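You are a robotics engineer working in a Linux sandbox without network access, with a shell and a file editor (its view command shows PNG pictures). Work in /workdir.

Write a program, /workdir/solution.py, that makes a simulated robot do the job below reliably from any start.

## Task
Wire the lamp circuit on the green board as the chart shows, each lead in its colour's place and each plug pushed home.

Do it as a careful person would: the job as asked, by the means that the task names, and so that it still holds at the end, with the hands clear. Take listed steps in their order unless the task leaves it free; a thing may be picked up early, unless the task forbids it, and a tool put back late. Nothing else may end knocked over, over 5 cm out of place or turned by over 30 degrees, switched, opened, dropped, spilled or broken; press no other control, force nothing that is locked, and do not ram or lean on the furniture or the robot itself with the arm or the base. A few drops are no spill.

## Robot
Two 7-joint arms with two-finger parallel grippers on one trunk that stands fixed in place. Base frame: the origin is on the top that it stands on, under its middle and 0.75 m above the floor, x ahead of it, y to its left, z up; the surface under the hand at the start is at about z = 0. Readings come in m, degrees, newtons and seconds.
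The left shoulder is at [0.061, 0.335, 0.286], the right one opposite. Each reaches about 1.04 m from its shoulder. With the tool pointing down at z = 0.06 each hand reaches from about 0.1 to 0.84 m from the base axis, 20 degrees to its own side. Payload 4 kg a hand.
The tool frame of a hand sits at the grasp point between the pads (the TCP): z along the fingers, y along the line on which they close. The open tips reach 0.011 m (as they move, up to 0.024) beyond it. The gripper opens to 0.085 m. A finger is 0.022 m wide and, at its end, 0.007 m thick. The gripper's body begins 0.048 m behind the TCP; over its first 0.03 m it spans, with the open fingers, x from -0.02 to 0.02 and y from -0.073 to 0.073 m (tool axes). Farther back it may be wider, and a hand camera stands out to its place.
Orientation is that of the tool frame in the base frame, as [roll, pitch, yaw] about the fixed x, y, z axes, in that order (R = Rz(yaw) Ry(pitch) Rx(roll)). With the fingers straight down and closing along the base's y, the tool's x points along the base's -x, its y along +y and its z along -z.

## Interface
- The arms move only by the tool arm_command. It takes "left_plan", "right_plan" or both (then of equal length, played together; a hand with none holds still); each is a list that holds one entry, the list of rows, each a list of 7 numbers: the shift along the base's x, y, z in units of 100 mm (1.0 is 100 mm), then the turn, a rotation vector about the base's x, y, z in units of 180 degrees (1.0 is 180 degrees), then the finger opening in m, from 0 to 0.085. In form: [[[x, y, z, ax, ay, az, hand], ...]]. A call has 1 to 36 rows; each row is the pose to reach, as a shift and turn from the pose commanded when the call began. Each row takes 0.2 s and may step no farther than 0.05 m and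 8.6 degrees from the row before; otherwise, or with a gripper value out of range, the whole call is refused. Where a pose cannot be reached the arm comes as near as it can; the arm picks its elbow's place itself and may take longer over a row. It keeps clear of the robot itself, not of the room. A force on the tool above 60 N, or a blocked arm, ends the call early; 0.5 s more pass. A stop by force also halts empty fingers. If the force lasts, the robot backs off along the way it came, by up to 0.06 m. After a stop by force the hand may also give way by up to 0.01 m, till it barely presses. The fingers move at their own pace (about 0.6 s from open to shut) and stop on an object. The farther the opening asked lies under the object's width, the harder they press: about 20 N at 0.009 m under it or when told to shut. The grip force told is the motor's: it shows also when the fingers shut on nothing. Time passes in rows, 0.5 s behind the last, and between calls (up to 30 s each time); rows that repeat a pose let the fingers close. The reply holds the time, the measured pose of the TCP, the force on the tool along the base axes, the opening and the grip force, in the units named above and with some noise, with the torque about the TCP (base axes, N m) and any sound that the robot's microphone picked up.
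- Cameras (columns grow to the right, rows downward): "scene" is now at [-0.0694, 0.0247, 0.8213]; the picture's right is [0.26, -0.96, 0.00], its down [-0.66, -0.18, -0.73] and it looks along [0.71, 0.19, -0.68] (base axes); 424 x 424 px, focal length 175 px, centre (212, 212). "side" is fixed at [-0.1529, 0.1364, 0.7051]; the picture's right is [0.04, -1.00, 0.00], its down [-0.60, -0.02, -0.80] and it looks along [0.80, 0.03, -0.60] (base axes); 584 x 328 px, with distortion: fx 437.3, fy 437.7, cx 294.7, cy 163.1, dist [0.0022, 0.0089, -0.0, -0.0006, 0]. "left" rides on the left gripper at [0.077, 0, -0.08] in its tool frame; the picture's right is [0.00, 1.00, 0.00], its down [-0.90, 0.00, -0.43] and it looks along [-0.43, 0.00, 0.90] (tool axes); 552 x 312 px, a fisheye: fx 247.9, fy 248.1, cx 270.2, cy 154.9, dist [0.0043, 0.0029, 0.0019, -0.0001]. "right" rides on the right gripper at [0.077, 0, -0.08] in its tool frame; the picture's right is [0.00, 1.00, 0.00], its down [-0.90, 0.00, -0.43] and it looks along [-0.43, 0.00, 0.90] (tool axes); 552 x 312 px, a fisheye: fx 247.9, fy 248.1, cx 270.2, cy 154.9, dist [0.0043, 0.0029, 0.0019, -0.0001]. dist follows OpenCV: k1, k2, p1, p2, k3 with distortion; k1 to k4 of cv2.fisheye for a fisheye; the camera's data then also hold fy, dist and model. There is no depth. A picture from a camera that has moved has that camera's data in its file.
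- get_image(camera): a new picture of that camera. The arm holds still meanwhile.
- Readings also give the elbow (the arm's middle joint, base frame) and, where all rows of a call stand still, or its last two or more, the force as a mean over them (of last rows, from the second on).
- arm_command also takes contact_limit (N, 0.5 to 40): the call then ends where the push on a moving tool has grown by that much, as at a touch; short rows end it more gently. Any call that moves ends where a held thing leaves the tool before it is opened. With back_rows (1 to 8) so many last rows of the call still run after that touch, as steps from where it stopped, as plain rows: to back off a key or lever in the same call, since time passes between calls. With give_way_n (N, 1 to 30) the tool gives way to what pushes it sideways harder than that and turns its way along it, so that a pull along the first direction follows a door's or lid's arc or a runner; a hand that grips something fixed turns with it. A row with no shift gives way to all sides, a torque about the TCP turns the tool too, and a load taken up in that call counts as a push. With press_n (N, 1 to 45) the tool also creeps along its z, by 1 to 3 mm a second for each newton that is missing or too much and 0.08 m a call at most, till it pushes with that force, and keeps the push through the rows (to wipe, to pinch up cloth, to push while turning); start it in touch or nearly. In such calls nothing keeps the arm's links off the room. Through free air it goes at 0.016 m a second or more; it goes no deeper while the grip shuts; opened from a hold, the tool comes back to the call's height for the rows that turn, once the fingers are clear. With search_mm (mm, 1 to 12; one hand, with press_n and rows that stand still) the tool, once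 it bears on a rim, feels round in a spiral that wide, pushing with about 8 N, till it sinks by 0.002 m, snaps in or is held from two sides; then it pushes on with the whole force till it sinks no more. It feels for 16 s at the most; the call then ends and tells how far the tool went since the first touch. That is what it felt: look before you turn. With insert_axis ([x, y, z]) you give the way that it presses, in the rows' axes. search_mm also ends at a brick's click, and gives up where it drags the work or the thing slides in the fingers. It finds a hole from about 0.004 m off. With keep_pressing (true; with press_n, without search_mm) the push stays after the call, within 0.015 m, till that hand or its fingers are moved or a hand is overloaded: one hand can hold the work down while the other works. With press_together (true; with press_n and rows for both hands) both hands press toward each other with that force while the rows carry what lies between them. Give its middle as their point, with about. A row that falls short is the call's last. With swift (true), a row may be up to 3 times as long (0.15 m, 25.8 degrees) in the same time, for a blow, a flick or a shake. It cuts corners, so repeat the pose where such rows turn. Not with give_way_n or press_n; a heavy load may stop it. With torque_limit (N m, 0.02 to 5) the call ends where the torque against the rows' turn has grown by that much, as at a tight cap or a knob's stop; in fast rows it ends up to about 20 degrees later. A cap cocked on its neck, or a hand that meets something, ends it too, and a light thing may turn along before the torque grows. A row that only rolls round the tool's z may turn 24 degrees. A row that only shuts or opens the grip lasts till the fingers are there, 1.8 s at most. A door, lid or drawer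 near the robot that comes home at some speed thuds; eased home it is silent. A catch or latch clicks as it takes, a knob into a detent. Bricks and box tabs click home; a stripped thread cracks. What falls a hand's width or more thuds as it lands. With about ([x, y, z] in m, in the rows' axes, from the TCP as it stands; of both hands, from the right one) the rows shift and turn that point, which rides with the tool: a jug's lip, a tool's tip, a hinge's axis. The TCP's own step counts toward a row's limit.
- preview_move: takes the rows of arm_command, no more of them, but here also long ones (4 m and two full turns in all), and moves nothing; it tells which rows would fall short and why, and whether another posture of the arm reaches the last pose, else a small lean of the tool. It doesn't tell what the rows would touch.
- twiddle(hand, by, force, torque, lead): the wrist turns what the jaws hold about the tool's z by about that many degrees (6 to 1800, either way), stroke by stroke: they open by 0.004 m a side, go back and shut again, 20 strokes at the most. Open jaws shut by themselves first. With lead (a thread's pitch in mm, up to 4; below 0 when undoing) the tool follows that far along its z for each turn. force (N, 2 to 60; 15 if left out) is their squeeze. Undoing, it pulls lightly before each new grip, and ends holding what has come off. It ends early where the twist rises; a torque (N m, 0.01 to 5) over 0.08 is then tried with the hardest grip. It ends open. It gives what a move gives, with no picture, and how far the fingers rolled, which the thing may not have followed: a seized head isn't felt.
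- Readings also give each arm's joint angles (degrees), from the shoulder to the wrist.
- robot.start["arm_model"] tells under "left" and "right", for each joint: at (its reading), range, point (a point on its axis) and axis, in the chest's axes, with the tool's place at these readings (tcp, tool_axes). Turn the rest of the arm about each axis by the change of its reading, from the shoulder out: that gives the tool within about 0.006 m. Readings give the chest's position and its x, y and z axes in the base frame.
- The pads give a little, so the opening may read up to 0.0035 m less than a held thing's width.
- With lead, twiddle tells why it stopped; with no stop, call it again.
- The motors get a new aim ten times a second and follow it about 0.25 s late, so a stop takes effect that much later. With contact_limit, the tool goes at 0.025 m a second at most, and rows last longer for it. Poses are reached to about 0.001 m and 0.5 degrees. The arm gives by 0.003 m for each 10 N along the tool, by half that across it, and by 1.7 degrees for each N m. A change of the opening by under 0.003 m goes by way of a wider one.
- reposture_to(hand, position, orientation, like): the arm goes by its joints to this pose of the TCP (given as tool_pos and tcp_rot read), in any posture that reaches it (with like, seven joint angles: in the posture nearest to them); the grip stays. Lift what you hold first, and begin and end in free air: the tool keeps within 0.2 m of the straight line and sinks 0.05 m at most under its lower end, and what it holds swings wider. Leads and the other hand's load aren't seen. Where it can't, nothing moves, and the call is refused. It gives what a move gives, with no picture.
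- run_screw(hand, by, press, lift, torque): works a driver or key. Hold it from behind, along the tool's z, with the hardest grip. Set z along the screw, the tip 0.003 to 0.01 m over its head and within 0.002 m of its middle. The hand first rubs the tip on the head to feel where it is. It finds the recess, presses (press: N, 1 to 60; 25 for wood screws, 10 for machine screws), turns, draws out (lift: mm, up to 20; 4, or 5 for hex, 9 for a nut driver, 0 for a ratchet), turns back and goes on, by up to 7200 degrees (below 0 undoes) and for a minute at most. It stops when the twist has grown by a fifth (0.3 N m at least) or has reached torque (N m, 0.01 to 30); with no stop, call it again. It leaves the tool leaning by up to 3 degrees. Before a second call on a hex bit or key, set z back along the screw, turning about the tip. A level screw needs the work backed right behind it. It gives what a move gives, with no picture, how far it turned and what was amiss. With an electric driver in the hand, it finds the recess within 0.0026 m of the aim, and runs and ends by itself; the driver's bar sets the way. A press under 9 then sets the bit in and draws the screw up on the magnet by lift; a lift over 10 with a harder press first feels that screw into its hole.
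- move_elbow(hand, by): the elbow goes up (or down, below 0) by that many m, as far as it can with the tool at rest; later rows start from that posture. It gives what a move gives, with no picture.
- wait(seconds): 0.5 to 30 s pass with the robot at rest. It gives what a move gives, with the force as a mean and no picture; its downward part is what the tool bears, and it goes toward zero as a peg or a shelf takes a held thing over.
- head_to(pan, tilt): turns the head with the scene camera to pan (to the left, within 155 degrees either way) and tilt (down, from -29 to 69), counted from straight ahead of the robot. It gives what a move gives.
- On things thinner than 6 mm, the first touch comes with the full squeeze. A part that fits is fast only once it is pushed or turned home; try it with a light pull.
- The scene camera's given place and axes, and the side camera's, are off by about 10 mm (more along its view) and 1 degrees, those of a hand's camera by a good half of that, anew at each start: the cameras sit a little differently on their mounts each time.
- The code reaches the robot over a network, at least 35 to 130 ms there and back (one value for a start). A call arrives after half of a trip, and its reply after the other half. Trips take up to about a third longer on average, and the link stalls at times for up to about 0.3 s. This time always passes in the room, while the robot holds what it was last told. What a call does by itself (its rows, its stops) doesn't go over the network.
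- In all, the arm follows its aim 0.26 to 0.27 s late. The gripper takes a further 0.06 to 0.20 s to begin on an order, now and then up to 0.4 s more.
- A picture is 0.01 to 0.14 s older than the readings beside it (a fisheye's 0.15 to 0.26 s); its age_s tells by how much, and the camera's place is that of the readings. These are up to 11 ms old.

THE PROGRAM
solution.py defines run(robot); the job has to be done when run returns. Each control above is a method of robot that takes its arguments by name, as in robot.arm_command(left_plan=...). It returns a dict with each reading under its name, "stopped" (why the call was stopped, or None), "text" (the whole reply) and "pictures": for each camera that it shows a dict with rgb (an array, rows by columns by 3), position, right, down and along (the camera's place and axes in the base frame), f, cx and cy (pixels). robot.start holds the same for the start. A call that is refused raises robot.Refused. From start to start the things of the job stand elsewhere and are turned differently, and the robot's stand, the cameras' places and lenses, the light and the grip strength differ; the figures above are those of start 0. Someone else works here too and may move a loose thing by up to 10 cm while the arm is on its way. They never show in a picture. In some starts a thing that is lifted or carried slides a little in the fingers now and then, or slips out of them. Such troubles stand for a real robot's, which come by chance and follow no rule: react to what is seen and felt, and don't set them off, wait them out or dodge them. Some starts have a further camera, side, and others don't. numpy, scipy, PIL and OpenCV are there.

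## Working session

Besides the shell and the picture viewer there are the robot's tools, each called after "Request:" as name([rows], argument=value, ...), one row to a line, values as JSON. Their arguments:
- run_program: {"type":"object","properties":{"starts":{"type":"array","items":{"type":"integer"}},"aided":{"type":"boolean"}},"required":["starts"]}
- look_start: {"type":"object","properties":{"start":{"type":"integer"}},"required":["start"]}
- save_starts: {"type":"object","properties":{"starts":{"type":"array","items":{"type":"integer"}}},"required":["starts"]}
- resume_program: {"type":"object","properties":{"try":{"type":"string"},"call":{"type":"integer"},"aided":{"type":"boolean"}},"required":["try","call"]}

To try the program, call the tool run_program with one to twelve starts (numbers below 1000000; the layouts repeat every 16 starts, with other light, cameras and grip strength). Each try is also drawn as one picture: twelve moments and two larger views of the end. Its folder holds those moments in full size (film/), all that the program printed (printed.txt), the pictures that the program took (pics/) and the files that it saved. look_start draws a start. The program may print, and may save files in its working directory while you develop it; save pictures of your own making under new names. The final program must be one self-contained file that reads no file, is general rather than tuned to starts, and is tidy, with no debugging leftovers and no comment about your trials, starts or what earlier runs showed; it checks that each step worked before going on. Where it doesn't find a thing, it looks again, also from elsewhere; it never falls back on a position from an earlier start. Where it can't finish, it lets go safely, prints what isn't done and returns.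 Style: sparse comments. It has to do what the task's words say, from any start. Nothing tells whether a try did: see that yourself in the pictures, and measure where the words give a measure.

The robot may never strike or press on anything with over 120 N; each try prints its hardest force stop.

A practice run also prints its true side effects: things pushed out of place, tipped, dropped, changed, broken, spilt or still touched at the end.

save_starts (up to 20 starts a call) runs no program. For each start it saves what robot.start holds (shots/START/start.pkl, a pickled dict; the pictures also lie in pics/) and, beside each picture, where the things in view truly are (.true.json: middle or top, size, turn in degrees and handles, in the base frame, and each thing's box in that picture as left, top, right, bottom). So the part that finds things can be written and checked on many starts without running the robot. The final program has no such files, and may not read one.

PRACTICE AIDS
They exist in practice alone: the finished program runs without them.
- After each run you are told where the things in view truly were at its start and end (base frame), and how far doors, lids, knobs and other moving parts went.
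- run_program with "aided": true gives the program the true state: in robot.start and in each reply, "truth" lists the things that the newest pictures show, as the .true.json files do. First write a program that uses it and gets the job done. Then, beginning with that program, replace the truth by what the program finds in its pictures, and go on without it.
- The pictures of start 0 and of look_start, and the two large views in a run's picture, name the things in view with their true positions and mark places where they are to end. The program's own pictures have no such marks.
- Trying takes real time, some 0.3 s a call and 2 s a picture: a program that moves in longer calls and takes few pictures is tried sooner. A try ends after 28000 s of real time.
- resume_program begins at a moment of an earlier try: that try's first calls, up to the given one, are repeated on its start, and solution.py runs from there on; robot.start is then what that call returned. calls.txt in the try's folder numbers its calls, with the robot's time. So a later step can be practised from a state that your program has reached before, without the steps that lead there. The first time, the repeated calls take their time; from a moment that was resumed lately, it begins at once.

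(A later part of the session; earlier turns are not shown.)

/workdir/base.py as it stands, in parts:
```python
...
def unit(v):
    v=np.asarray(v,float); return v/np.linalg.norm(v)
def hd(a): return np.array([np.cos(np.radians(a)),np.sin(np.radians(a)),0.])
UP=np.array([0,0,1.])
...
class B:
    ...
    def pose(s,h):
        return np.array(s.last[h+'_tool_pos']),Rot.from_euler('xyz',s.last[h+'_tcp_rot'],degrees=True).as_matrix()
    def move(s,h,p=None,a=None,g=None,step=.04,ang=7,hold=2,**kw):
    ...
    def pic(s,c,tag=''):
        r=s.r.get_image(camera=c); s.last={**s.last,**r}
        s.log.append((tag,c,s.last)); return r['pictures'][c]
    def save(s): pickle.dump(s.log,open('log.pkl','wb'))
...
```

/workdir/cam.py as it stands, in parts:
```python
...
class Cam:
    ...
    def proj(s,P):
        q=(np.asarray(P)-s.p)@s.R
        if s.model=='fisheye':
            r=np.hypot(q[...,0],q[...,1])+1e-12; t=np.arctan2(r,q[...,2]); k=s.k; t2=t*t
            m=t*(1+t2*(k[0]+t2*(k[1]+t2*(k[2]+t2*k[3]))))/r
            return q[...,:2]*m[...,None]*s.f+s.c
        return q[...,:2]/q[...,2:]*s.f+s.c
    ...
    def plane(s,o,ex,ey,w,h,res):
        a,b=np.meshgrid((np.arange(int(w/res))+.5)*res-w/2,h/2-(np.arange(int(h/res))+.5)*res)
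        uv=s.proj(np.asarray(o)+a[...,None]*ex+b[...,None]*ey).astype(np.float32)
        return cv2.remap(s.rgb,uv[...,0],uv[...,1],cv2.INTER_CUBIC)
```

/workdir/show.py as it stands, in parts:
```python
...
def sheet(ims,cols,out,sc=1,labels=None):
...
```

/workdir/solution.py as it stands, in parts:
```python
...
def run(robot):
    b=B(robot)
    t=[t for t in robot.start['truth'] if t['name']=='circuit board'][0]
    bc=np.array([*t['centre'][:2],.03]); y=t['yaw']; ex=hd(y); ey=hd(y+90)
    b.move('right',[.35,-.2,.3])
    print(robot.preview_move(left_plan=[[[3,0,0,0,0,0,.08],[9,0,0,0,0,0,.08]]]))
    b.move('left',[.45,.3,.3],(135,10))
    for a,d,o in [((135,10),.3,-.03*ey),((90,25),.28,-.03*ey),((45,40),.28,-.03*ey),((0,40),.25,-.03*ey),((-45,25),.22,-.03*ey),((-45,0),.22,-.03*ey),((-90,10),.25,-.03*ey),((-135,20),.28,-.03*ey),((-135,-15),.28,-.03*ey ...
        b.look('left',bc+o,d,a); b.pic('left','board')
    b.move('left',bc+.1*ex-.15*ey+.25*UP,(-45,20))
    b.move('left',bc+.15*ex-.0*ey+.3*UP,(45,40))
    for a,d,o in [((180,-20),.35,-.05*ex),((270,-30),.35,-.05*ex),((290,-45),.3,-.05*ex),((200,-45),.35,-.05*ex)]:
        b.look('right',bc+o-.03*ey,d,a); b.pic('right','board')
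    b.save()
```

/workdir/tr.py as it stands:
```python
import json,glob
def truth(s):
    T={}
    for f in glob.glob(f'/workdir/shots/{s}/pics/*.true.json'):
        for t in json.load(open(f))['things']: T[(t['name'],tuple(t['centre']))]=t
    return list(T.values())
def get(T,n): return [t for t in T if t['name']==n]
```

View /workdir/runs/003_start0/film.png

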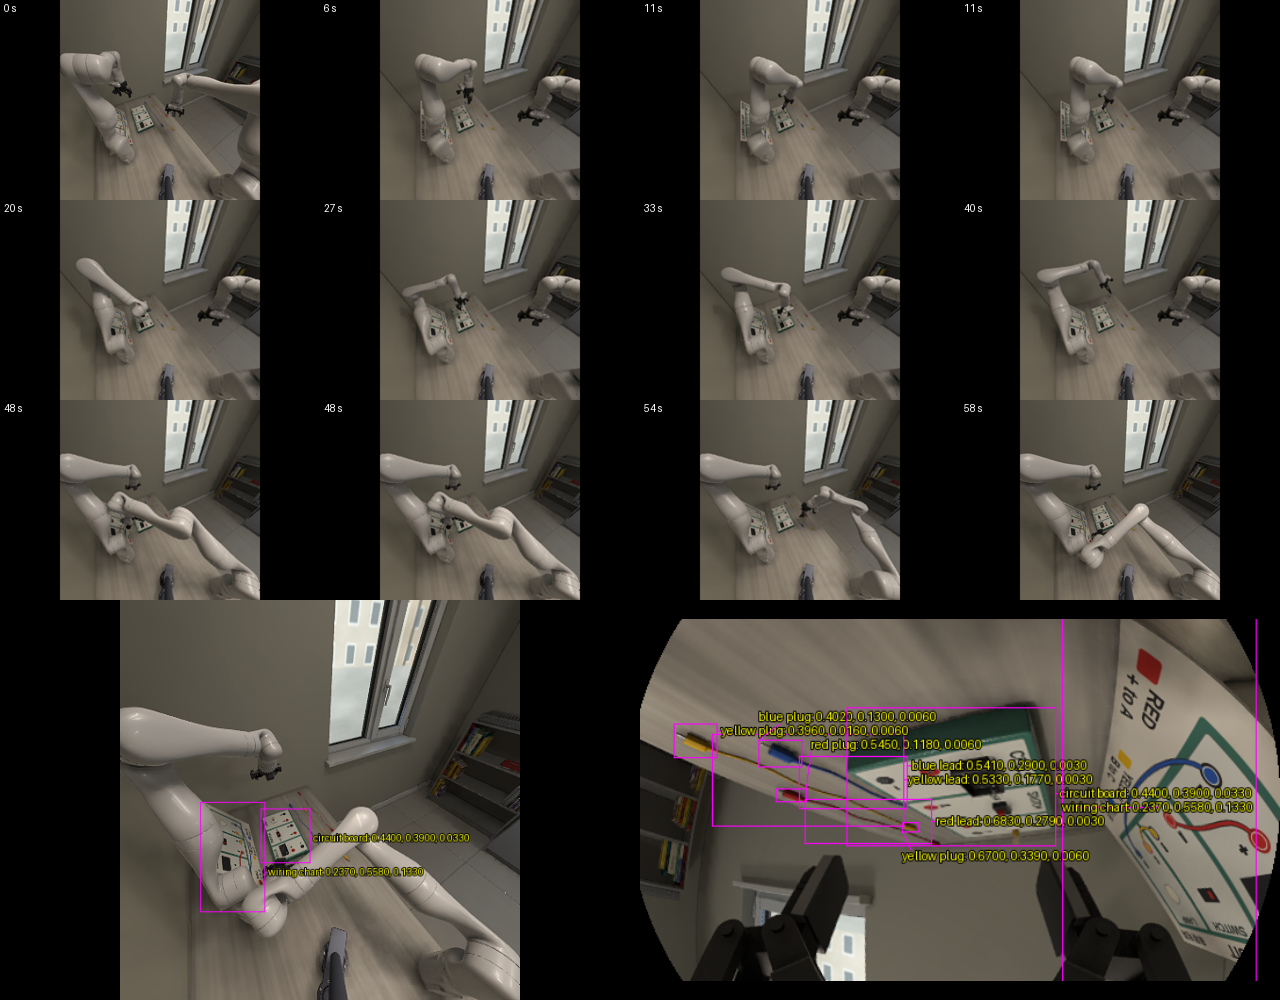

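```bash
cd /workdir; cat > bundle.py <<'E'
import pickle,numpy as np,cv2,sys,copy
from cam import *; from base import *; from show import sheet; from tr import *
from scipy.optimize import least_squares
from scipy.ndimage import map_coordinates
M0=np.array([-165,-68,-61,48,55,166,-85,85, -137,-12.4,-137,-65,-36,-61.6,25,-61.6,78.6,-51.8,136.6,-51.8, 9.7,9.7,30,0])*1e-3
def edges(M):
    P=[];N=[]
    for i in range(3):
        a,b=M[2*i],M[2*i+1]
        for x,n in((a,1),(b,-1)):
            for y in np.linspace(-.078,.078,27): P.append([x,y,M[22]]);N.append([n,0,0])
        for y,n in((M[6],1),(M[7],-1)):
            for u in np.linspace(.07,.93,16): P.append([a+(b-a)*u,y,M[22]]);N.append([0,n,0])
    for i in range(6):
        for t in np.arange(0,360,15):
            n=hd(t); P.append(np.array([*M[8+2*i:10+2*i],M[22]+M[23]])+n*M[20+i%2]);N.append(n)
    return np.array(P),np.array(N,float)
def fix(c,x):
    d=copy.copy(c); d.p=c.p+c.R@x[:3]; d.R=c.R@Rot.from_rotvec(x[3:6]).as_matrix(); d.f=c.f*(1+x[6]); d.c=c.c+x[7:9]*250; return d
def world(P,b): return P@Rot.from_euler('z',b[2]).as_matrix().T+[b[0],b[1],0]
def find(c,P,N,rng):
    uv=c.proj(P); t=c.proj(P+np.cross(UP,N)*1e-4)-uv; n=np.stack([t[:,1],-t[:,0]],1); n/=np.linalg.norm(n,axis=1)[:,None]
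    n*=np.sign(((c.proj(P+N*1e-4)-uv)*n).sum(1))[:,None]
    s=np.arange(-rng-1,rng+1.01,.25); q=uv[:,None]+s[None,:,None]*n[:,None]
    Y=c.rgb.astype(float)@[.3,.59,.11]
    pr=map_coordinates(Y,[q[...,1],q[...,0]],order=3,cval=np.nan) 
    g=pr[:,4:]-pr[:,:-4]; s=s[2:-2]; g=np.nan_to_num(g,nan=-99)
    k=np.clip(g.argmax(1),1,len(s)-2); i=np.arange(len(k)); a,b,d=g[i,k-1],g[i,k],g[i,k+1]
    off=s[k]+.25*.5*(a-d)/np.minimum(a-2*b+d,-1e-6)
    ok=(b>10)&(b>=a)&(b>=d)&(g.min(1)>-90)&(np.nanmin(pr,1)>8)
    return uv+off[:,None]*n,n,ok
runs=[]
for s in (0,7):
    L=pickle.load(open(f'runs/003_start{s}/log.pkl','rb')); t=get(truth(s),'circuit board')[0]
    cs=[]
    for _,h,d in L:
        if h!='left': continue
        c=Cam(d['pictures'][h])
        if 'tcp' in sys.argv:
            R=Rot.from_euler('xyz',d[h+'_tcp_rot'],degrees=True).as_matrix(); c.p=d[h+'_tool_pos']+R@[.077,0,-.0802]
        cs.append(c)
    runs.append((cs,[*t['centre'][:2],np.radians(t['yaw'])]))
X=np.concatenate([M0]+[np.r_[b,np.zeros(9)] for cs,b in runs])
for rng in (10,8,5,3,2,2,2):
    obs=[]
    P,N=edges(X[:24])
    for j,(cs,_) in enumerate(runs):
        x=X[24+12*j:36+12*j]
        for c in cs: obs.append((j,c,*find(fix(c,x[3:]),world(P,x),world(N,[0,0,x[2]]),rng)))
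    def res(X,split=False):
        P,_=edges(X[:24]); r=[]
        for j,c,uv,n,ok in obs:
            x=X[24+12*j:36+12*j]; r.append(((fix(c,x[3:]).proj(world(P[ok],x))-uv[ok])*n[ok]).sum(1))
        if split: return r
        w=1e5 if rng>4 else 0
        wi=0 if 'intr' in sys.argv and rng<4 else 1e6
        return np.concatenate(r+[(X[:24]-M0)*w,[1e5*(X[0]+X[5]),1e5*(X[6]+X[7]),1e5*(X[13]-X[15])*0],X[33:36]*wi,X[45:48]*wi])
    X=least_squares(res,X,loss='soft_l1',f_scale=.3 if rng<4 else 1,x_scale=1e-3,max_nfev=15).x
print((X[:24]*1e3).round(2).tolist())
for j in range(2):
    x=X[24+12*j:36+12*j]; print(x[:2].round(4),np.degrees(x[2]).round(2),(x[3:6]*1e3).round(2),np.degrees(x[6:9]).round(2),x[9:].round(4))
print([(len(r),round(np.median(abs(r)),2)) for r in res(X,True)])
E
python3 bundle.py; python3 bundle.py tcp; python3 bundle.py intr
```

```text
[-162.92, -68.18, -59.82, 46.81, 55.43, 162.92, -82.85, 82.85, -135.22, -11.9, -135.16, -63.94, -35.06, -59.94, 24.97, -59.91, 78.03, -49.93, 135.04, -49.9, 9.48, 9.49, 32.34, 0.05]
[0.4402 0.3907] 42.55 [ 2.04 -0.45  0.9 ] [-0.43 -0.38  0.41] [ 0. -0. -0.]
[0.5373 0.4472] 43.21 [-3.47 -3.22  0.  ] [-0.29 -0.72  0.  ] [ 0. -0. -0.]
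[(396, np.float64(0.12)), (377, np.float64(0.1)), (380, np.float64(0.15)), (376, np.float64(0.19)), (374, np.float64(0.19)), (380, np.float64(0.16)), (376, np.float64(0.1)), (391, np.float64(0.21)), (389, np.float64(0.14)), (388, np.float64(0.19)), (400, np.float64(0.14)), (369, np.float64(0.07)), (382, np.float64(0.13)), (345, np.float64(0.12)), (382, np.float64(0.17)), (383, np.float64(0.15)), (369, np.float64(0.09)), (398, np.float64(0.1)), (402, np.float64(0.14)), (392, np.float64(0.13))]
[-162.64, -68.08, -59.73, 46.72, 55.33, 162.64, -82.73, 82.73, -134.99, -11.91, -134.93, -63.88, -35.01, -59.87, 24.93, -59.84, 77.9, -49.86, 134.83, -49.82, 9.47, 9.47, 31.91, 0.02]
[0.4407 0.3903] 42.28 [ 2.62 -0.7   1.44] [-0.47 -0.48  0.67] [ 0. -0. -0.]
[0.5369 0.4475] 43.16 [-3.37 -3.18  0.58] [-0.27 -0.73  0.05] [ 0. -0. -0.]
[(396, np.float64(0.12)), (378, np.float64(0.1)), (381, np.float64(0.21)), (376, np.float64(0.18)), (375, np.float64(0.36)), (379, np.float64(0.12)), (376, np.float64(0.1)), (390, np.float64(0.22)), (390, np.float64(0.18)), (388, np.float64(0.13)), (399, np.float64(0.14)), (370, np.float64(0.07)), (382, np.float64(0.12)), (345, np.float64(0.1)), (381, np.float64(0.15)), (383, np.float64(0.13)), (369, np.float64(0.13)), (398, np.float64(0.13)), (402, np.float64(0.17)), (392, np.float64(0.15))]
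[-162.53, -67.99, -59.64, 46.78, 55.38, 162.53, -82.67, 82.67, -134.9, -11.84, -134.87, -63.79, -34.92, -59.82, 25.0, -59.78, 77.94, -49.81, 134.79, -49.77, 9.47, 9.47, 32.24, 0.04]
[0.4403 0.3906] 42.57 [ 1.88 -0.67  0.89] [-0.17 -0.58  0.39] [ 0.0023 -0.0039 -0.005 ]
[0.5374 0.4472] 43.22 [-3.62 -3.26 -0.49] [-0.27 -0.94 -0.01] [ 0.004  -0.0042 -0.0005]
[(396, np.float64(0.13)), (377, np.float64(0.11)), (378, np.float64(0.14)), (376, np.float64(0.2)), (375, np.float64(0.18)), (379, np.float64(0.14)), (376, np.float64(0.1)), (391, np.float64(0.21)), (389, np.float64(0.14)), (388, np.float64(0.17)), (400, np.float64(0.13)), (369, np.float64(0.07)), (382, np.float64(0.13)), (345, np.float64(0.13)), (382, np.float64(0.16)), (383, np.float64(0.14)), (369, np.float64(0.08)), (398, np.float64(0.1)), (402, np.float64(0.14)), (392, np.float64(0.13))]/workdir/bundle.py:30: RuntimeWarning: All-NaN slice encountered
  ok=(b>10)&(b>=a)&(b>=d)&(g.min(1)>-90)&(np.nanmin(pr,1)>8)
/workdir/bundle.py:30: RuntimeWarning: All-NaN slice encountered
  ok=(b>10)&(b>=a)&(b>=d)&(g.min(1)>-90)&(np.nanmin(pr,1)>8)
/workdir/bundle.py:30: RuntimeWarning: All-NaN slice encountered
  ok=(b>10)&(b>=a)&(b>=d)&(g.min(1)>-90)&(np.nanmin(pr,1)>8)
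```

```bash
cd /workdir; python3 - <<'E'
import pickle,numpy as np,cv2,sys,json,glob
sys.path.insert(0,'/workdir')
from cam import *; from base import *; from show import sheet; from tr import *
ims=[]
for s,i in ((0,5),(7,5)):
    L=pickle.load(open(f'/workdir/runs/003_start{s}/log.pkl','rb')); t=get(truth(s),'wiring chart')[0]
    c=Cam(L[i][2]['pictures']['left']); x={0:[2.04,-.45,.9,-.43,-.38,.41],7:[-3.47,-3.22,0,-.29,-.72,0]}[s]
    c.p=c.p+c.R@x[:3]*1e-3; c.R=c.R@Rot.from_rotvec(x[3:],degrees=True).as_matrix()
    ex=hd(t['yaw']); ey=hd(t['yaw']+90); up=unit(ey*.0965+UP*.265)
    o=np.array([*t['centre'][:2],.1325])-ey*.0965/2
    ims.append(c.plane(o,ex,up,.45,.3,.0005)[:,:,::-1].copy())
sheet(ims,2,'/workdir/v.png')
E
```

```text
(no output)
```

View /workdir/v.png

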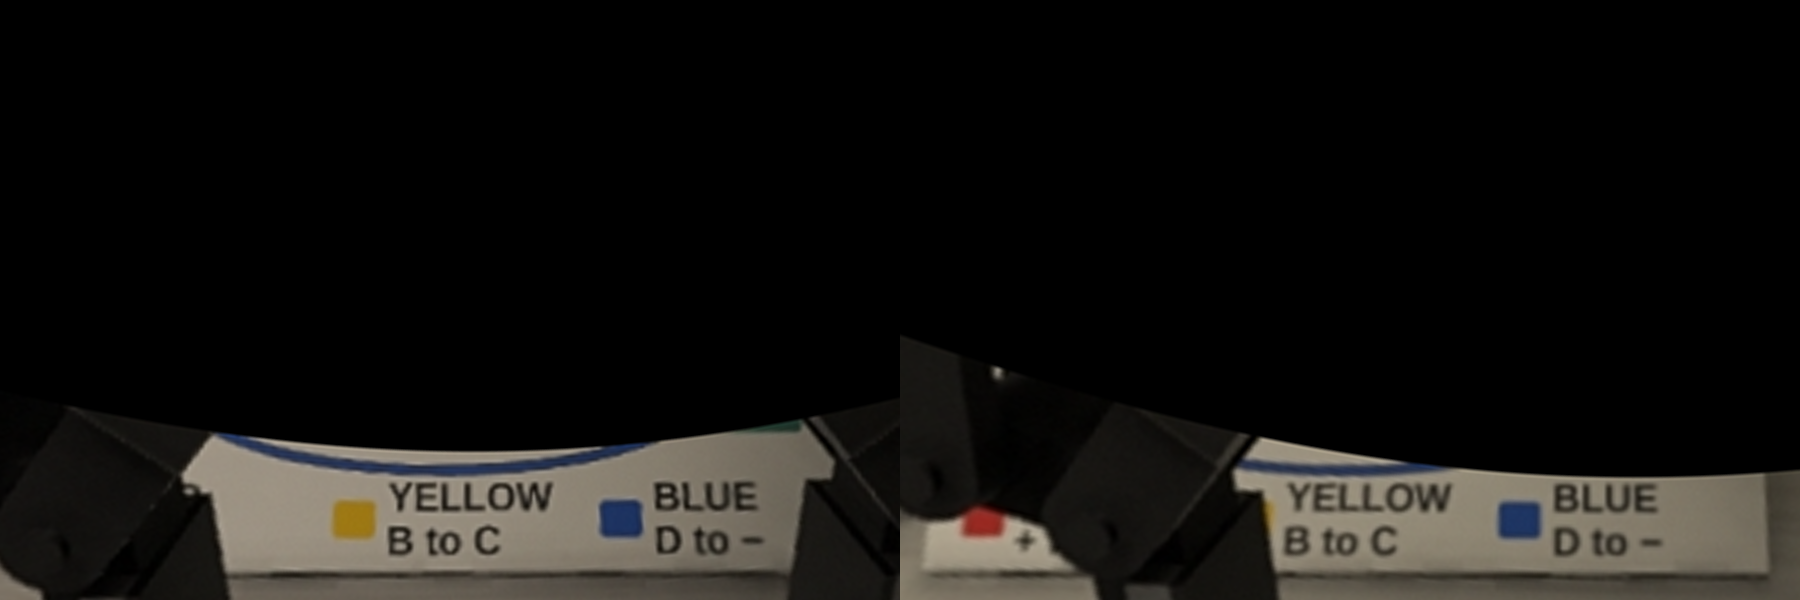

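```bash
cd /workdir; python3 - <<'E'
import pickle,numpy as np,cv2,sys,json,glob
sys.path.insert(0,'/workdir')
from cam import *; from base import *; from show import sheet; from tr import *
ims=[]
L=pickle.load(open(f'/workdir/runs/002_start0/log.pkl','rb')); t=get(truth(0),'wiring chart')[0]
for i,x in ((4,[2.04,-.45,.9,-.43,-.38,.41]),(7,[0]*6)):
    c=Cam(L[i][2]['pictures'][L[i][1]])
    c.p=c.p+c.R@x[:3]*1e-3; c.R=c.R@Rot.from_rotvec(x[3:],degrees=True).as_matrix()
    ex=hd(t['yaw']); ey=hd(t['yaw']+90); up=unit(ey*.0965+UP*.265)
    o=np.array([*t['centre'][:2],.1325])-ey*.0965/2
    ims.append(c.plane(o,ex,up,.45,.3,.0005)[:,:,::-1].copy())
sheet(ims,2,'/workdir/v.png')
E
```

```text
(no output)
```

View /workdir/v.png

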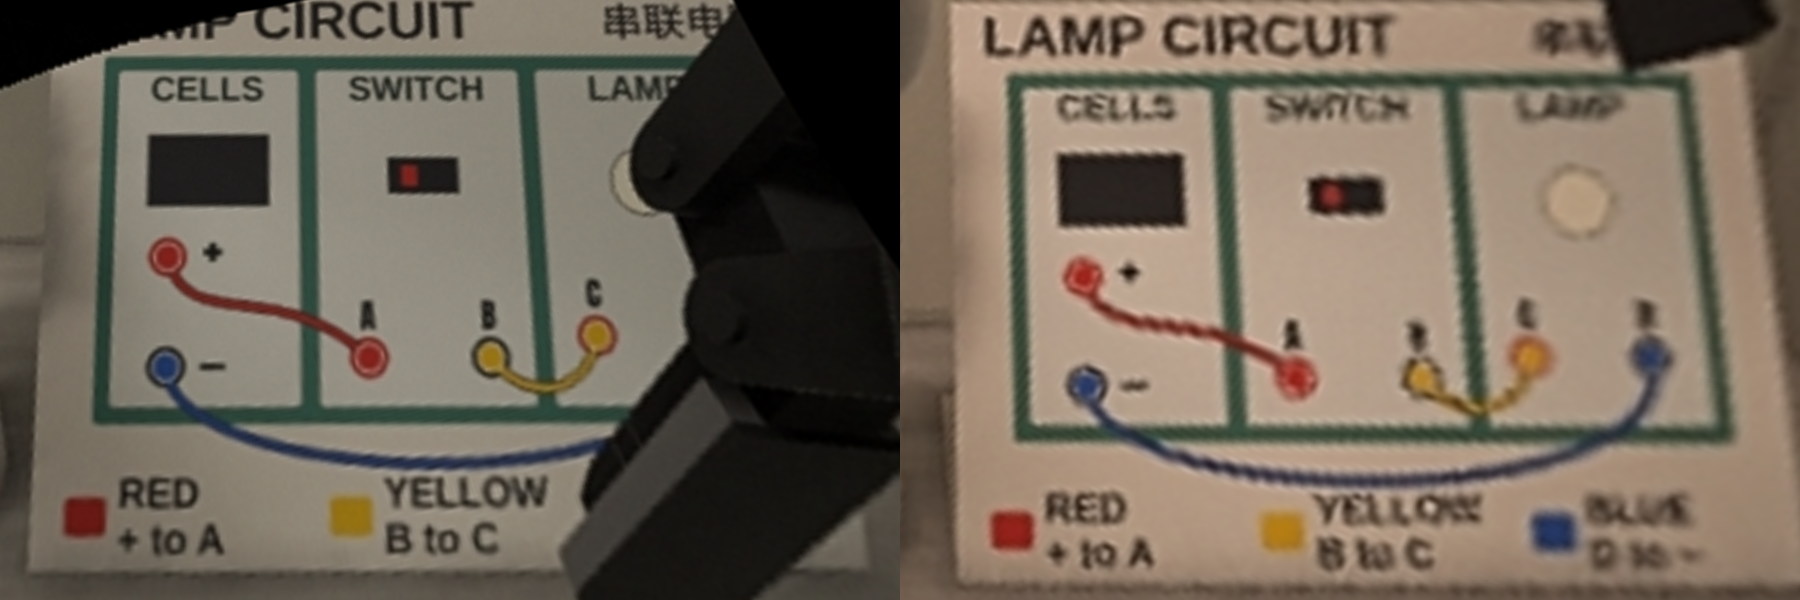

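```bash
mkdir -p /workdir/src; cd /workdir; cat > src/a_head.py <<'E'
"""Wire the lamp circuit as its chart shows, with the left hand and its camera."""
import cv2
import numpy as np
from scipy.ndimage import map_coordinates
from scipy.optimize import least_squares
from scipy.spatial.transform import Rotation as Rot

UP = np.array([0.0, 0.0, 1.0])
COLOURS = ("red", "yellow", "blue")

# The board, in its own frame: x from the cells to the lamp, y to the back (m).
BOARD_HALF = np.array([0.17, 0.09])
BOARD_TOP = 0.032
PANELS = ((-0.1627, -0.0681), (-0.0597, 0.0468), (0.0554, 0.1627))
PANEL_HALF = 0.0827
SOCKETS = {"+": (-0.135, -0.012), "-": (-0.135, -0.064), "A": (-0.035, -0.060),
           "B": (0.025, -0.060), "C": (0.078, -0.050), "D": (0.135, -0.050)}
RED_RINGS = "+AC"
RING_R = 0.0095
# Cell holder, switch and lamp: x, y, half length, half width, height over the board.
PARTS = ((-0.116, 0.031, 0.033, 0.019, 0.016), (-0.005, 0.029, 0.019, 0.010, 0.015),
         (0.110, 0.026, 0.018, 0.018, 0.036))

# The chart is a tent card with a drawing of the board on its front.
CHART_HALF, CHART_DEPTH, CHART_HEIGHT = 0.21, 0.097, 0.265
CHART_LEAN = 20.0
DRAWING_HEIGHT = 0.152

# A plug is placed by the middle of its body's front face; lengths run back from there.
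PIN, BODY, SLEEVE = 0.013, 0.029, 0.041
PLUG_R = 0.0064
LEAD = 0.375

CAMERA_AT = np.array([0.077, 0.0, -0.0802])
CAMERA_TILT = 25.56


def unit(v):
    v = np.asarray(v, float)
    return v / np.linalg.norm(v, axis=-1, keepdims=True)


def heading(deg):
    return np.array([np.cos(np.radians(deg)), np.sin(np.radians(deg)), 0.0])


def azimuth(v):
    return float(np.degrees(np.arctan2(v[1], v[0])))


def wrap(deg):
    return (deg + 180.0) % 360.0 - 180.0


class Frame:
    def __init__(self, origin, axes):
        self.o, self.R = np.asarray(origin, float), np.asarray(axes, float)

    @classmethod
    def level(cls, x, y, z, yaw):
        return cls([x, y, z], Rot.from_euler("z", yaw, degrees=True).as_matrix())

    @property
    def yaw(self):
        return azimuth(self.R[:, 0])

    def out(self, local):
        return np.asarray(local, float) @ self.R.T + self.o

    def into(self, world):
        return (np.asarray(world, float) - self.o) @ self.R

    def nudged(self, d):
        return Frame(self.out(d[:3]), self.R @ Rot.from_rotvec(d[3:6]).as_matrix())


E
cat > src/b_vision.py <<'E'
# ---------------------------------------------------------------- pictures

class View:
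    """A picture with its camera; mount is the correction to the camera's given pose."""

    def __init__(self, picture, mount=None):
        self.rgb = np.asarray(picture["rgb"], np.float32)
        u, _, v = np.linalg.svd(np.column_stack([picture[k] for k in ("right", "down", "along")]))
        self.given = Frame(picture["position"], u @ v)
        self.f = np.array([picture["f"], picture.get("fy", picture["f"])])
        self.centre = np.array([picture["cx"], picture["cy"]])
        self.fisheye = picture.get("model") == "fisheye"
        self.k = picture.get("dist")
        self.set_mount(np.zeros(6) if mount is None else mount)
        self.grey = self.rgb @ np.float32([0.3, 0.59, 0.11])
        lit = self.rgb[self.grey > max(40.0, np.percentile(self.grey, 50))]
        cast = np.median(lit / lit.mean(1, keepdims=True), 0) if len(lit) else np.ones(3)
        self.balanced = (self.rgb / cast).astype(np.float32)

    def set_mount(self, mount):
        self.camera = self.given.nudged(mount)

    def project(self, points):
        q = self.camera.into(points)
        if not self.fisheye:
            return q[..., :2] / np.maximum(q[..., 2:], 1e-3) * self.f + self.centre
        r = np.hypot(q[..., 0], q[..., 1]) + 1e-12
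        t = np.minimum(np.arctan2(r, q[..., 2]), 1.5)
        k, t2 = self.k, t * t
        m = t * (1 + t2 * (k[0] + t2 * (k[1] + t2 * (k[2] + t2 * k[3])))) / r
        return q[..., :2] * m[..., None] * self.f + self.centre

    def sample(self, image, points):
        uv = self.project(points).astype(np.float32)
        flat = uv.reshape(-1, uv.shape[-2], 2) if uv.ndim > 2 else uv.reshape(1, -1, 2)
        out = cv2.remap(image, flat[..., 0], flat[..., 1], cv2.INTER_LINEAR)
        return out.reshape(uv.shape[:-1] + image.shape[2:])

    def unroll(self, image, frame, xs, ys):
        """The image as it lies on the xy plane of frame; rows run along y."""
        x, y = np.meshgrid(xs, ys)
        return self.sample(image, frame.out(np.stack([x, y, 0 * x], -1)))

    def tint(self, colour):
        """How much of the colour each pixel has; zero on anything grey."""
        r, g, b = np.moveaxis(self.balanced, -1, 0)
        return {"red": r - 1.25 * np.maximum(g, b) + 0.25 * np.minimum(g, b),
                "yellow": np.minimum(g - b, 1.3 * (r - b)),
                "blue": np.minimum(b - (r + g) / 2, 2 * (b - g))}[colour]

    def share(self, colour):
        """From 0 to 1: how surely each pixel is of a lead's colour, in light or shade."""
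        r, g, b = np.moveaxis(self.balanced, -1, 0)
        strength = self.tint(colour) / (self.balanced.max(-1) + 20)
        if colour == "red":
            strength = strength * np.clip((0.7 - (g - b) / np.maximum(r - b, 1)) / 0.3, 0, 1)
        if colour == "yellow":
            strength = strength * np.clip(((g - b) / np.maximum(r - b, 1) - 0.35) / 0.2, 0, 1)
        return np.clip((strength - 0.1) / 0.2, 0, 1).astype(np.float32)


def find_edges(view, image, points, outward, reach, least):
    """Where the image rises most steeply near each point, searched across the outline."""
    uv = view.project(points)
    along = view.project(points + 1e-4 * outward[1]) - uv
    normal = unit(np.stack([along[:, 1], -along[:, 0]], 1) + 1e-12)
    normal *= np.sign(((view.project(points + 1e-4 * outward[0]) - uv) * normal).sum(1))[:, None]
    steps = np.arange(-reach - 1, reach + 1.01, 0.25)
    q = uv[:, None] + steps[None, :, None] * normal[:, None]
    profile = map_coordinates(image, [q[..., 1], q[..., 0]], order=3, cval=np.nan)
    inside = np.isfinite(profile).all(1)
    rise = np.nan_to_num(profile[:, 4:] - profile[:, :-4])
    k = np.clip(rise.argmax(1), 1, rise.shape[1] - 2)
    a, b, c = (rise[np.arange(len(k)), k + j] for j in (-1, 0, 1))
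    offset = steps[2:-2][k] + 0.125 * (a - c) / np.minimum(a - 2 * b + c, -1e-6)
    good = inside & (b > least) & (b >= a) & (b >= c)
    return uv[good] + offset[good, None] * normal[good], normal[good], good


def misfit(view, points, found):
    uv, normal, good = found
    return ((view.project(points[good]) - uv) * normal).sum(1)


def solve(residuals, start, soft):
    return least_squares(residuals, start, loss="cauchy", f_scale=soft, x_scale=1e-3, max_nfev=20).x


# ---------------------------------------------------------------- board and chart

def print_outline(rings):
    """Points on the dark-to-light edges of the board's print, and the directions across and along."""
    points, across = [], []
    for left, right in PANELS:
        for y in np.linspace(-0.078, 0.078, 21):
            points += [(left, y, 0), (right, y, 0)]
            across += [(1, 0, 0), (-1, 0, 0)]
        for x in np.linspace(left + 0.007, right - 0.007, 13):
            points += [(x, -PANEL_HALF, 0), (x, PANEL_HALF, 0)]
            across += [(0, 1, 0), (0, -1, 0)]
    for x, y in SOCKETS.values() if rings else ():
        for a in range(0, 360, 18):
            points.append(np.array([x, y, 0]) + RING_R * heading(a))
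            across.append(heading(a))
    across = np.array(across, float)
    return np.array(points), np.stack([across, np.cross(UP, across)])


def pattern_features(rgb):
    level = np.log(rgb.mean(-1) + 25)
    green = (rgb[..., 1] - rgb[..., 0]) / (rgb.mean(-1) + 25)
    both = np.dstack([level, 2 * np.clip(green, -0.4, 0.4)]).astype(np.float32)
    return cv2.GaussianBlur(both, (0, 0), 0.9) - cv2.GaussianBlur(both, (0, 0), 3.0)


def print_pattern(cell):
    x, y = np.meshgrid(np.arange(-0.18, 0.18, cell / 4), np.arange(-0.1, 0.1, cell / 4))
    rgb = np.full(x.shape + (3,), 125, np.float32)
    rgb[(abs(x) < BOARD_HALF[0]) & (abs(y) < BOARD_HALF[1])] = (40, 85, 70)
    for left, right in PANELS:
        rgb[(x > left) & (x < right) & (abs(y) < PANEL_HALF)] = 165
    for px, py, length, width, _ in PARTS[:2]:
        rgb[(abs(x - px) < length) & (abs(y - py) < width)] = 30
    for name, (sx, sy) in SOCKETS.items():
        rgb[np.hypot(x - sx, y - sy) < RING_R] = (150, 40, 35) if name in RED_RINGS else 40
    size = (x.shape[1] // 4, x.shape[0] // 4)
    return pattern_features(cv2.resize(rgb, size, interpolation=cv2.INTER_AREA))


def match_print(view, frames, half_x, half_y, cell=0.004):
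    """The best match of the board's print in the xy planes of the frames: score, frame."""
    pattern = print_pattern(cell)
    xs, ys = np.arange(-half_x, half_x, cell), np.arange(-half_y, half_y, cell)
    best = (0.0, None)
    for frame in frames:
        features = pattern_features(view.unroll(view.balanced, frame, xs, ys))
        noise = 0.01 * (np.indices(features.shape).sum(0) % 2).astype(np.float32)
        _, score, _, (i, j) = cv2.minMaxLoc(cv2.matchTemplate(features + noise, pattern, cv2.TM_CCOEFF_NORMED))
        if score > best[0]:
            best = (score, Frame(frame.out([xs[i] + 0.18 - cell / 2, ys[j] + 0.1 - cell / 2, 0]), frame.R))
    return best


def spot_board(view, near=None):
    if near is None:
        frames = [Frame.level(0.5, 0.2, BOARD_TOP, yaw) for yaw in range(0, 360, 4)]
        return match_print(view, frames, 0.7, 0.7)
    frames = [Frame.level(*near.o, near.yaw + turn) for turn in range(-45, 46, 3)]
    return match_print(view, frames, 0.34, 0.26)


def fit_board(views, board, mount, free_mount, reaches):
    """Fit the board's place, and if asked the camera's mount: board, mount, share of edges met."""
    points, directions = print_outline(True)
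    x = np.r_[board.o[:2], np.radians(board.yaw), mount if free_mount else []]

    def placed(x):
        for view in views:
            view.set_mount(x[3:] if free_mount else mount)
        return Frame.level(x[0], x[1], BOARD_TOP, np.degrees(x[2]))

    def errors(x):
        world = placed(x).out(points)
        return np.concatenate([misfit(v, world, f) for v, f in zip(views, found)])

    for reach in reaches:
        board = placed(x)
        found = [find_edges(v, v.grey, board.out(points), directions @ board.R.T, reach, 8) for v in views]
        x = solve(lambda x: np.r_[errors(x), 30 * x[3:], 0.1 * (x[:2] - board.o[:2]), 0.0], x, reach / 6)
    met = (abs(errors(x)) < 0.6).sum() / (len(points) * len(views))
    return placed(x), x[3:] if free_mount else mount, met


def drawing_frame(x, y, yaw):
    return Frame([x, y, DRAWING_HEIGHT], Rot.from_euler("ZX", [yaw, 90 - CHART_LEAN], degrees=True).as_matrix())


def spot_chart(view, board):
    """The frame of the drawing on the chart, or None."""
    frames = [drawing_frame(*board.out([0, back, 0])[:2], board.yaw + turn)
              for back in np.arange(0.1, 0.42, 0.015) for turn in range(-36, 37, 4)]
    score, frame = match_print(view, frames, 0.44, 0.125)
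    if score < 0.3:
        return None
    points, directions = print_outline(False)
    for reach in (6, 4, 3, 2):
        found = find_edges(view, view.grey, frame.out(points), directions @ frame.R.T, reach, 8)
        frame = frame.nudged(solve(lambda d: np.r_[misfit(view, frame.nudged(d).out(points), found), 5 * d],
                                   np.zeros(6), reach / 5))
    return frame if (abs(misfit(view, frame.out(points), found)) < 0.8).sum() > 0.4 * len(points) else None


def read_dots(view, drawing):
    """The colour of the dot on each socket of the drawing, where it can be told."""
    shares = {colour: view.share(colour) for colour in COLOURS}
    dots = {}
    for name, (x, y) in SOCKETS.items():
        spots = drawing.out([np.array([x, y, 0]) + 0.0025 * heading(a) for a in range(0, 360, 45)])
        votes = sorted((view.sample(shares[colour], spots).mean(), colour) for colour in COLOURS)
        if votes[-1][0] > 0.6 and votes[-2][0] < 0.3:
            dots[name] = votes[-1][1]
    return dots


E
cat > t1.py <<'E'
import pickle,sys,time
exec(open('src/a_head.py').read()+open('src/b_vision.py').read())
from tr import *
for s in range(16):
    d=pickle.load(open(f'shots/{s}/start.pkl','rb')); b=get(truth(s),'circuit board')[0]
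    o=[]
    for c in ('left','right','scene'):
        t=time.time(); sc,f=spot_board(View(d['pictures'][c])); o.append(f'{c} {sc:.2f} {np.linalg.norm(f.o[:2]-b["centre"][:2])*1e3:4.0f} {wrap(f.yaw-b["yaw"]):4.0f}')
    print(s,o,round(time.time()-t,1))
L=pickle.load(open(f'runs/002_start0/log.pkl','rb'))
for i,m in ((4,np.r_[2.04e-3,-.45e-3,.9e-3,np.radians([-.43,-.38,.41])]),(7,None)):
    v=View(L[i][2]['pictures'][L[i][1]],m); t=time.time()
    f=spot_chart(v,Frame.level(.44,.39,.032,42.5)); print(f.o,Rot.from_matrix(f.R).as_euler('ZXY',degrees=True),read_dots(v,f),time.time()-t)
E
python3 t1.py
```

```text
0 ['left 0.69    5    2', 'right 0.66   15   -2', 'scene 0.57   14   -2'] 2.9
1 ['left 0.65    3    2', 'right 0.55   28    2', 'scene 0.55   25   -2'] 3.3
2 ['left 0.71    9   -1', 'right 0.65    9   -1', 'scene 0.58   13   -1'] 3.4
3 ['left 0.58   10   -2', 'right 0.57    6    2', 'scene 0.54   43    2'] 3.8
4 ['left 0.68    8    0', 'right 0.58   10    0', 'scene 0.64   17    0'] 3.5
5 ['left 0.63    6    0', 'right 0.76    7    0', 'scene 0.67   14    0'] 3.0
6 ['left 0.53    4   -1', 'right 0.60    6   -1', 'scene 0.57   26   -1'] 2.6
7 ['left 0.74    9    1', 'right 0.45   14    1', 'scene 0.42   31   -3'] 2.5
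8 ['left 0.75    2    1', 'right 0.59   19    1', 'scene 0.51   14    1'] 2.7
9 ['left 0.59    5    1', 'right 0.57    7    1', 'scene 0.50   11    1'] 2.5
10 ['left 0.60    7    0', 'right 0.66    4    0', 'scene 0.64    7    0'] 2.9
11 ['left 0.65    3   -2', 'right 0.65   12   -2', 'scene 0.52   31   -2'] 3.0
12 ['left 0.50   12    1', 'right 0.54    7    1', 'scene 0.47   26   -3'] 3.0
13 ['left 0.61    5    2', 'right 0.27   25   -2', 'scene 0.62   26    2'] 2.8
14 ['left 0.59    2    0', 'right 0.63   13    0', 'scene 0.63   15    0'] 2.8
15 ['left 0.63   10   -1', 'right 0.41    7   -1', 'scene 0.51   22   -1'] 3.0
[0.25481495 0.52991186 0.162106  ] [4.32152418e+01 5.98236317e+01 3.66530886e-02] {'+': 'red', '-': 'blue', 'A': 'red', 'B': 'yellow', 'C': 'yellow'} 1.9554646015167236
[0.27366977 0.51716067 0.16106158] [42.91781352 59.68656613 -0.37001396] {'+': 'red', '-': 'blue', 'A': 'red', 'B': 'yellow', 'C': 'yellow', 'D': 'blue'} 1.6593165397644043
```

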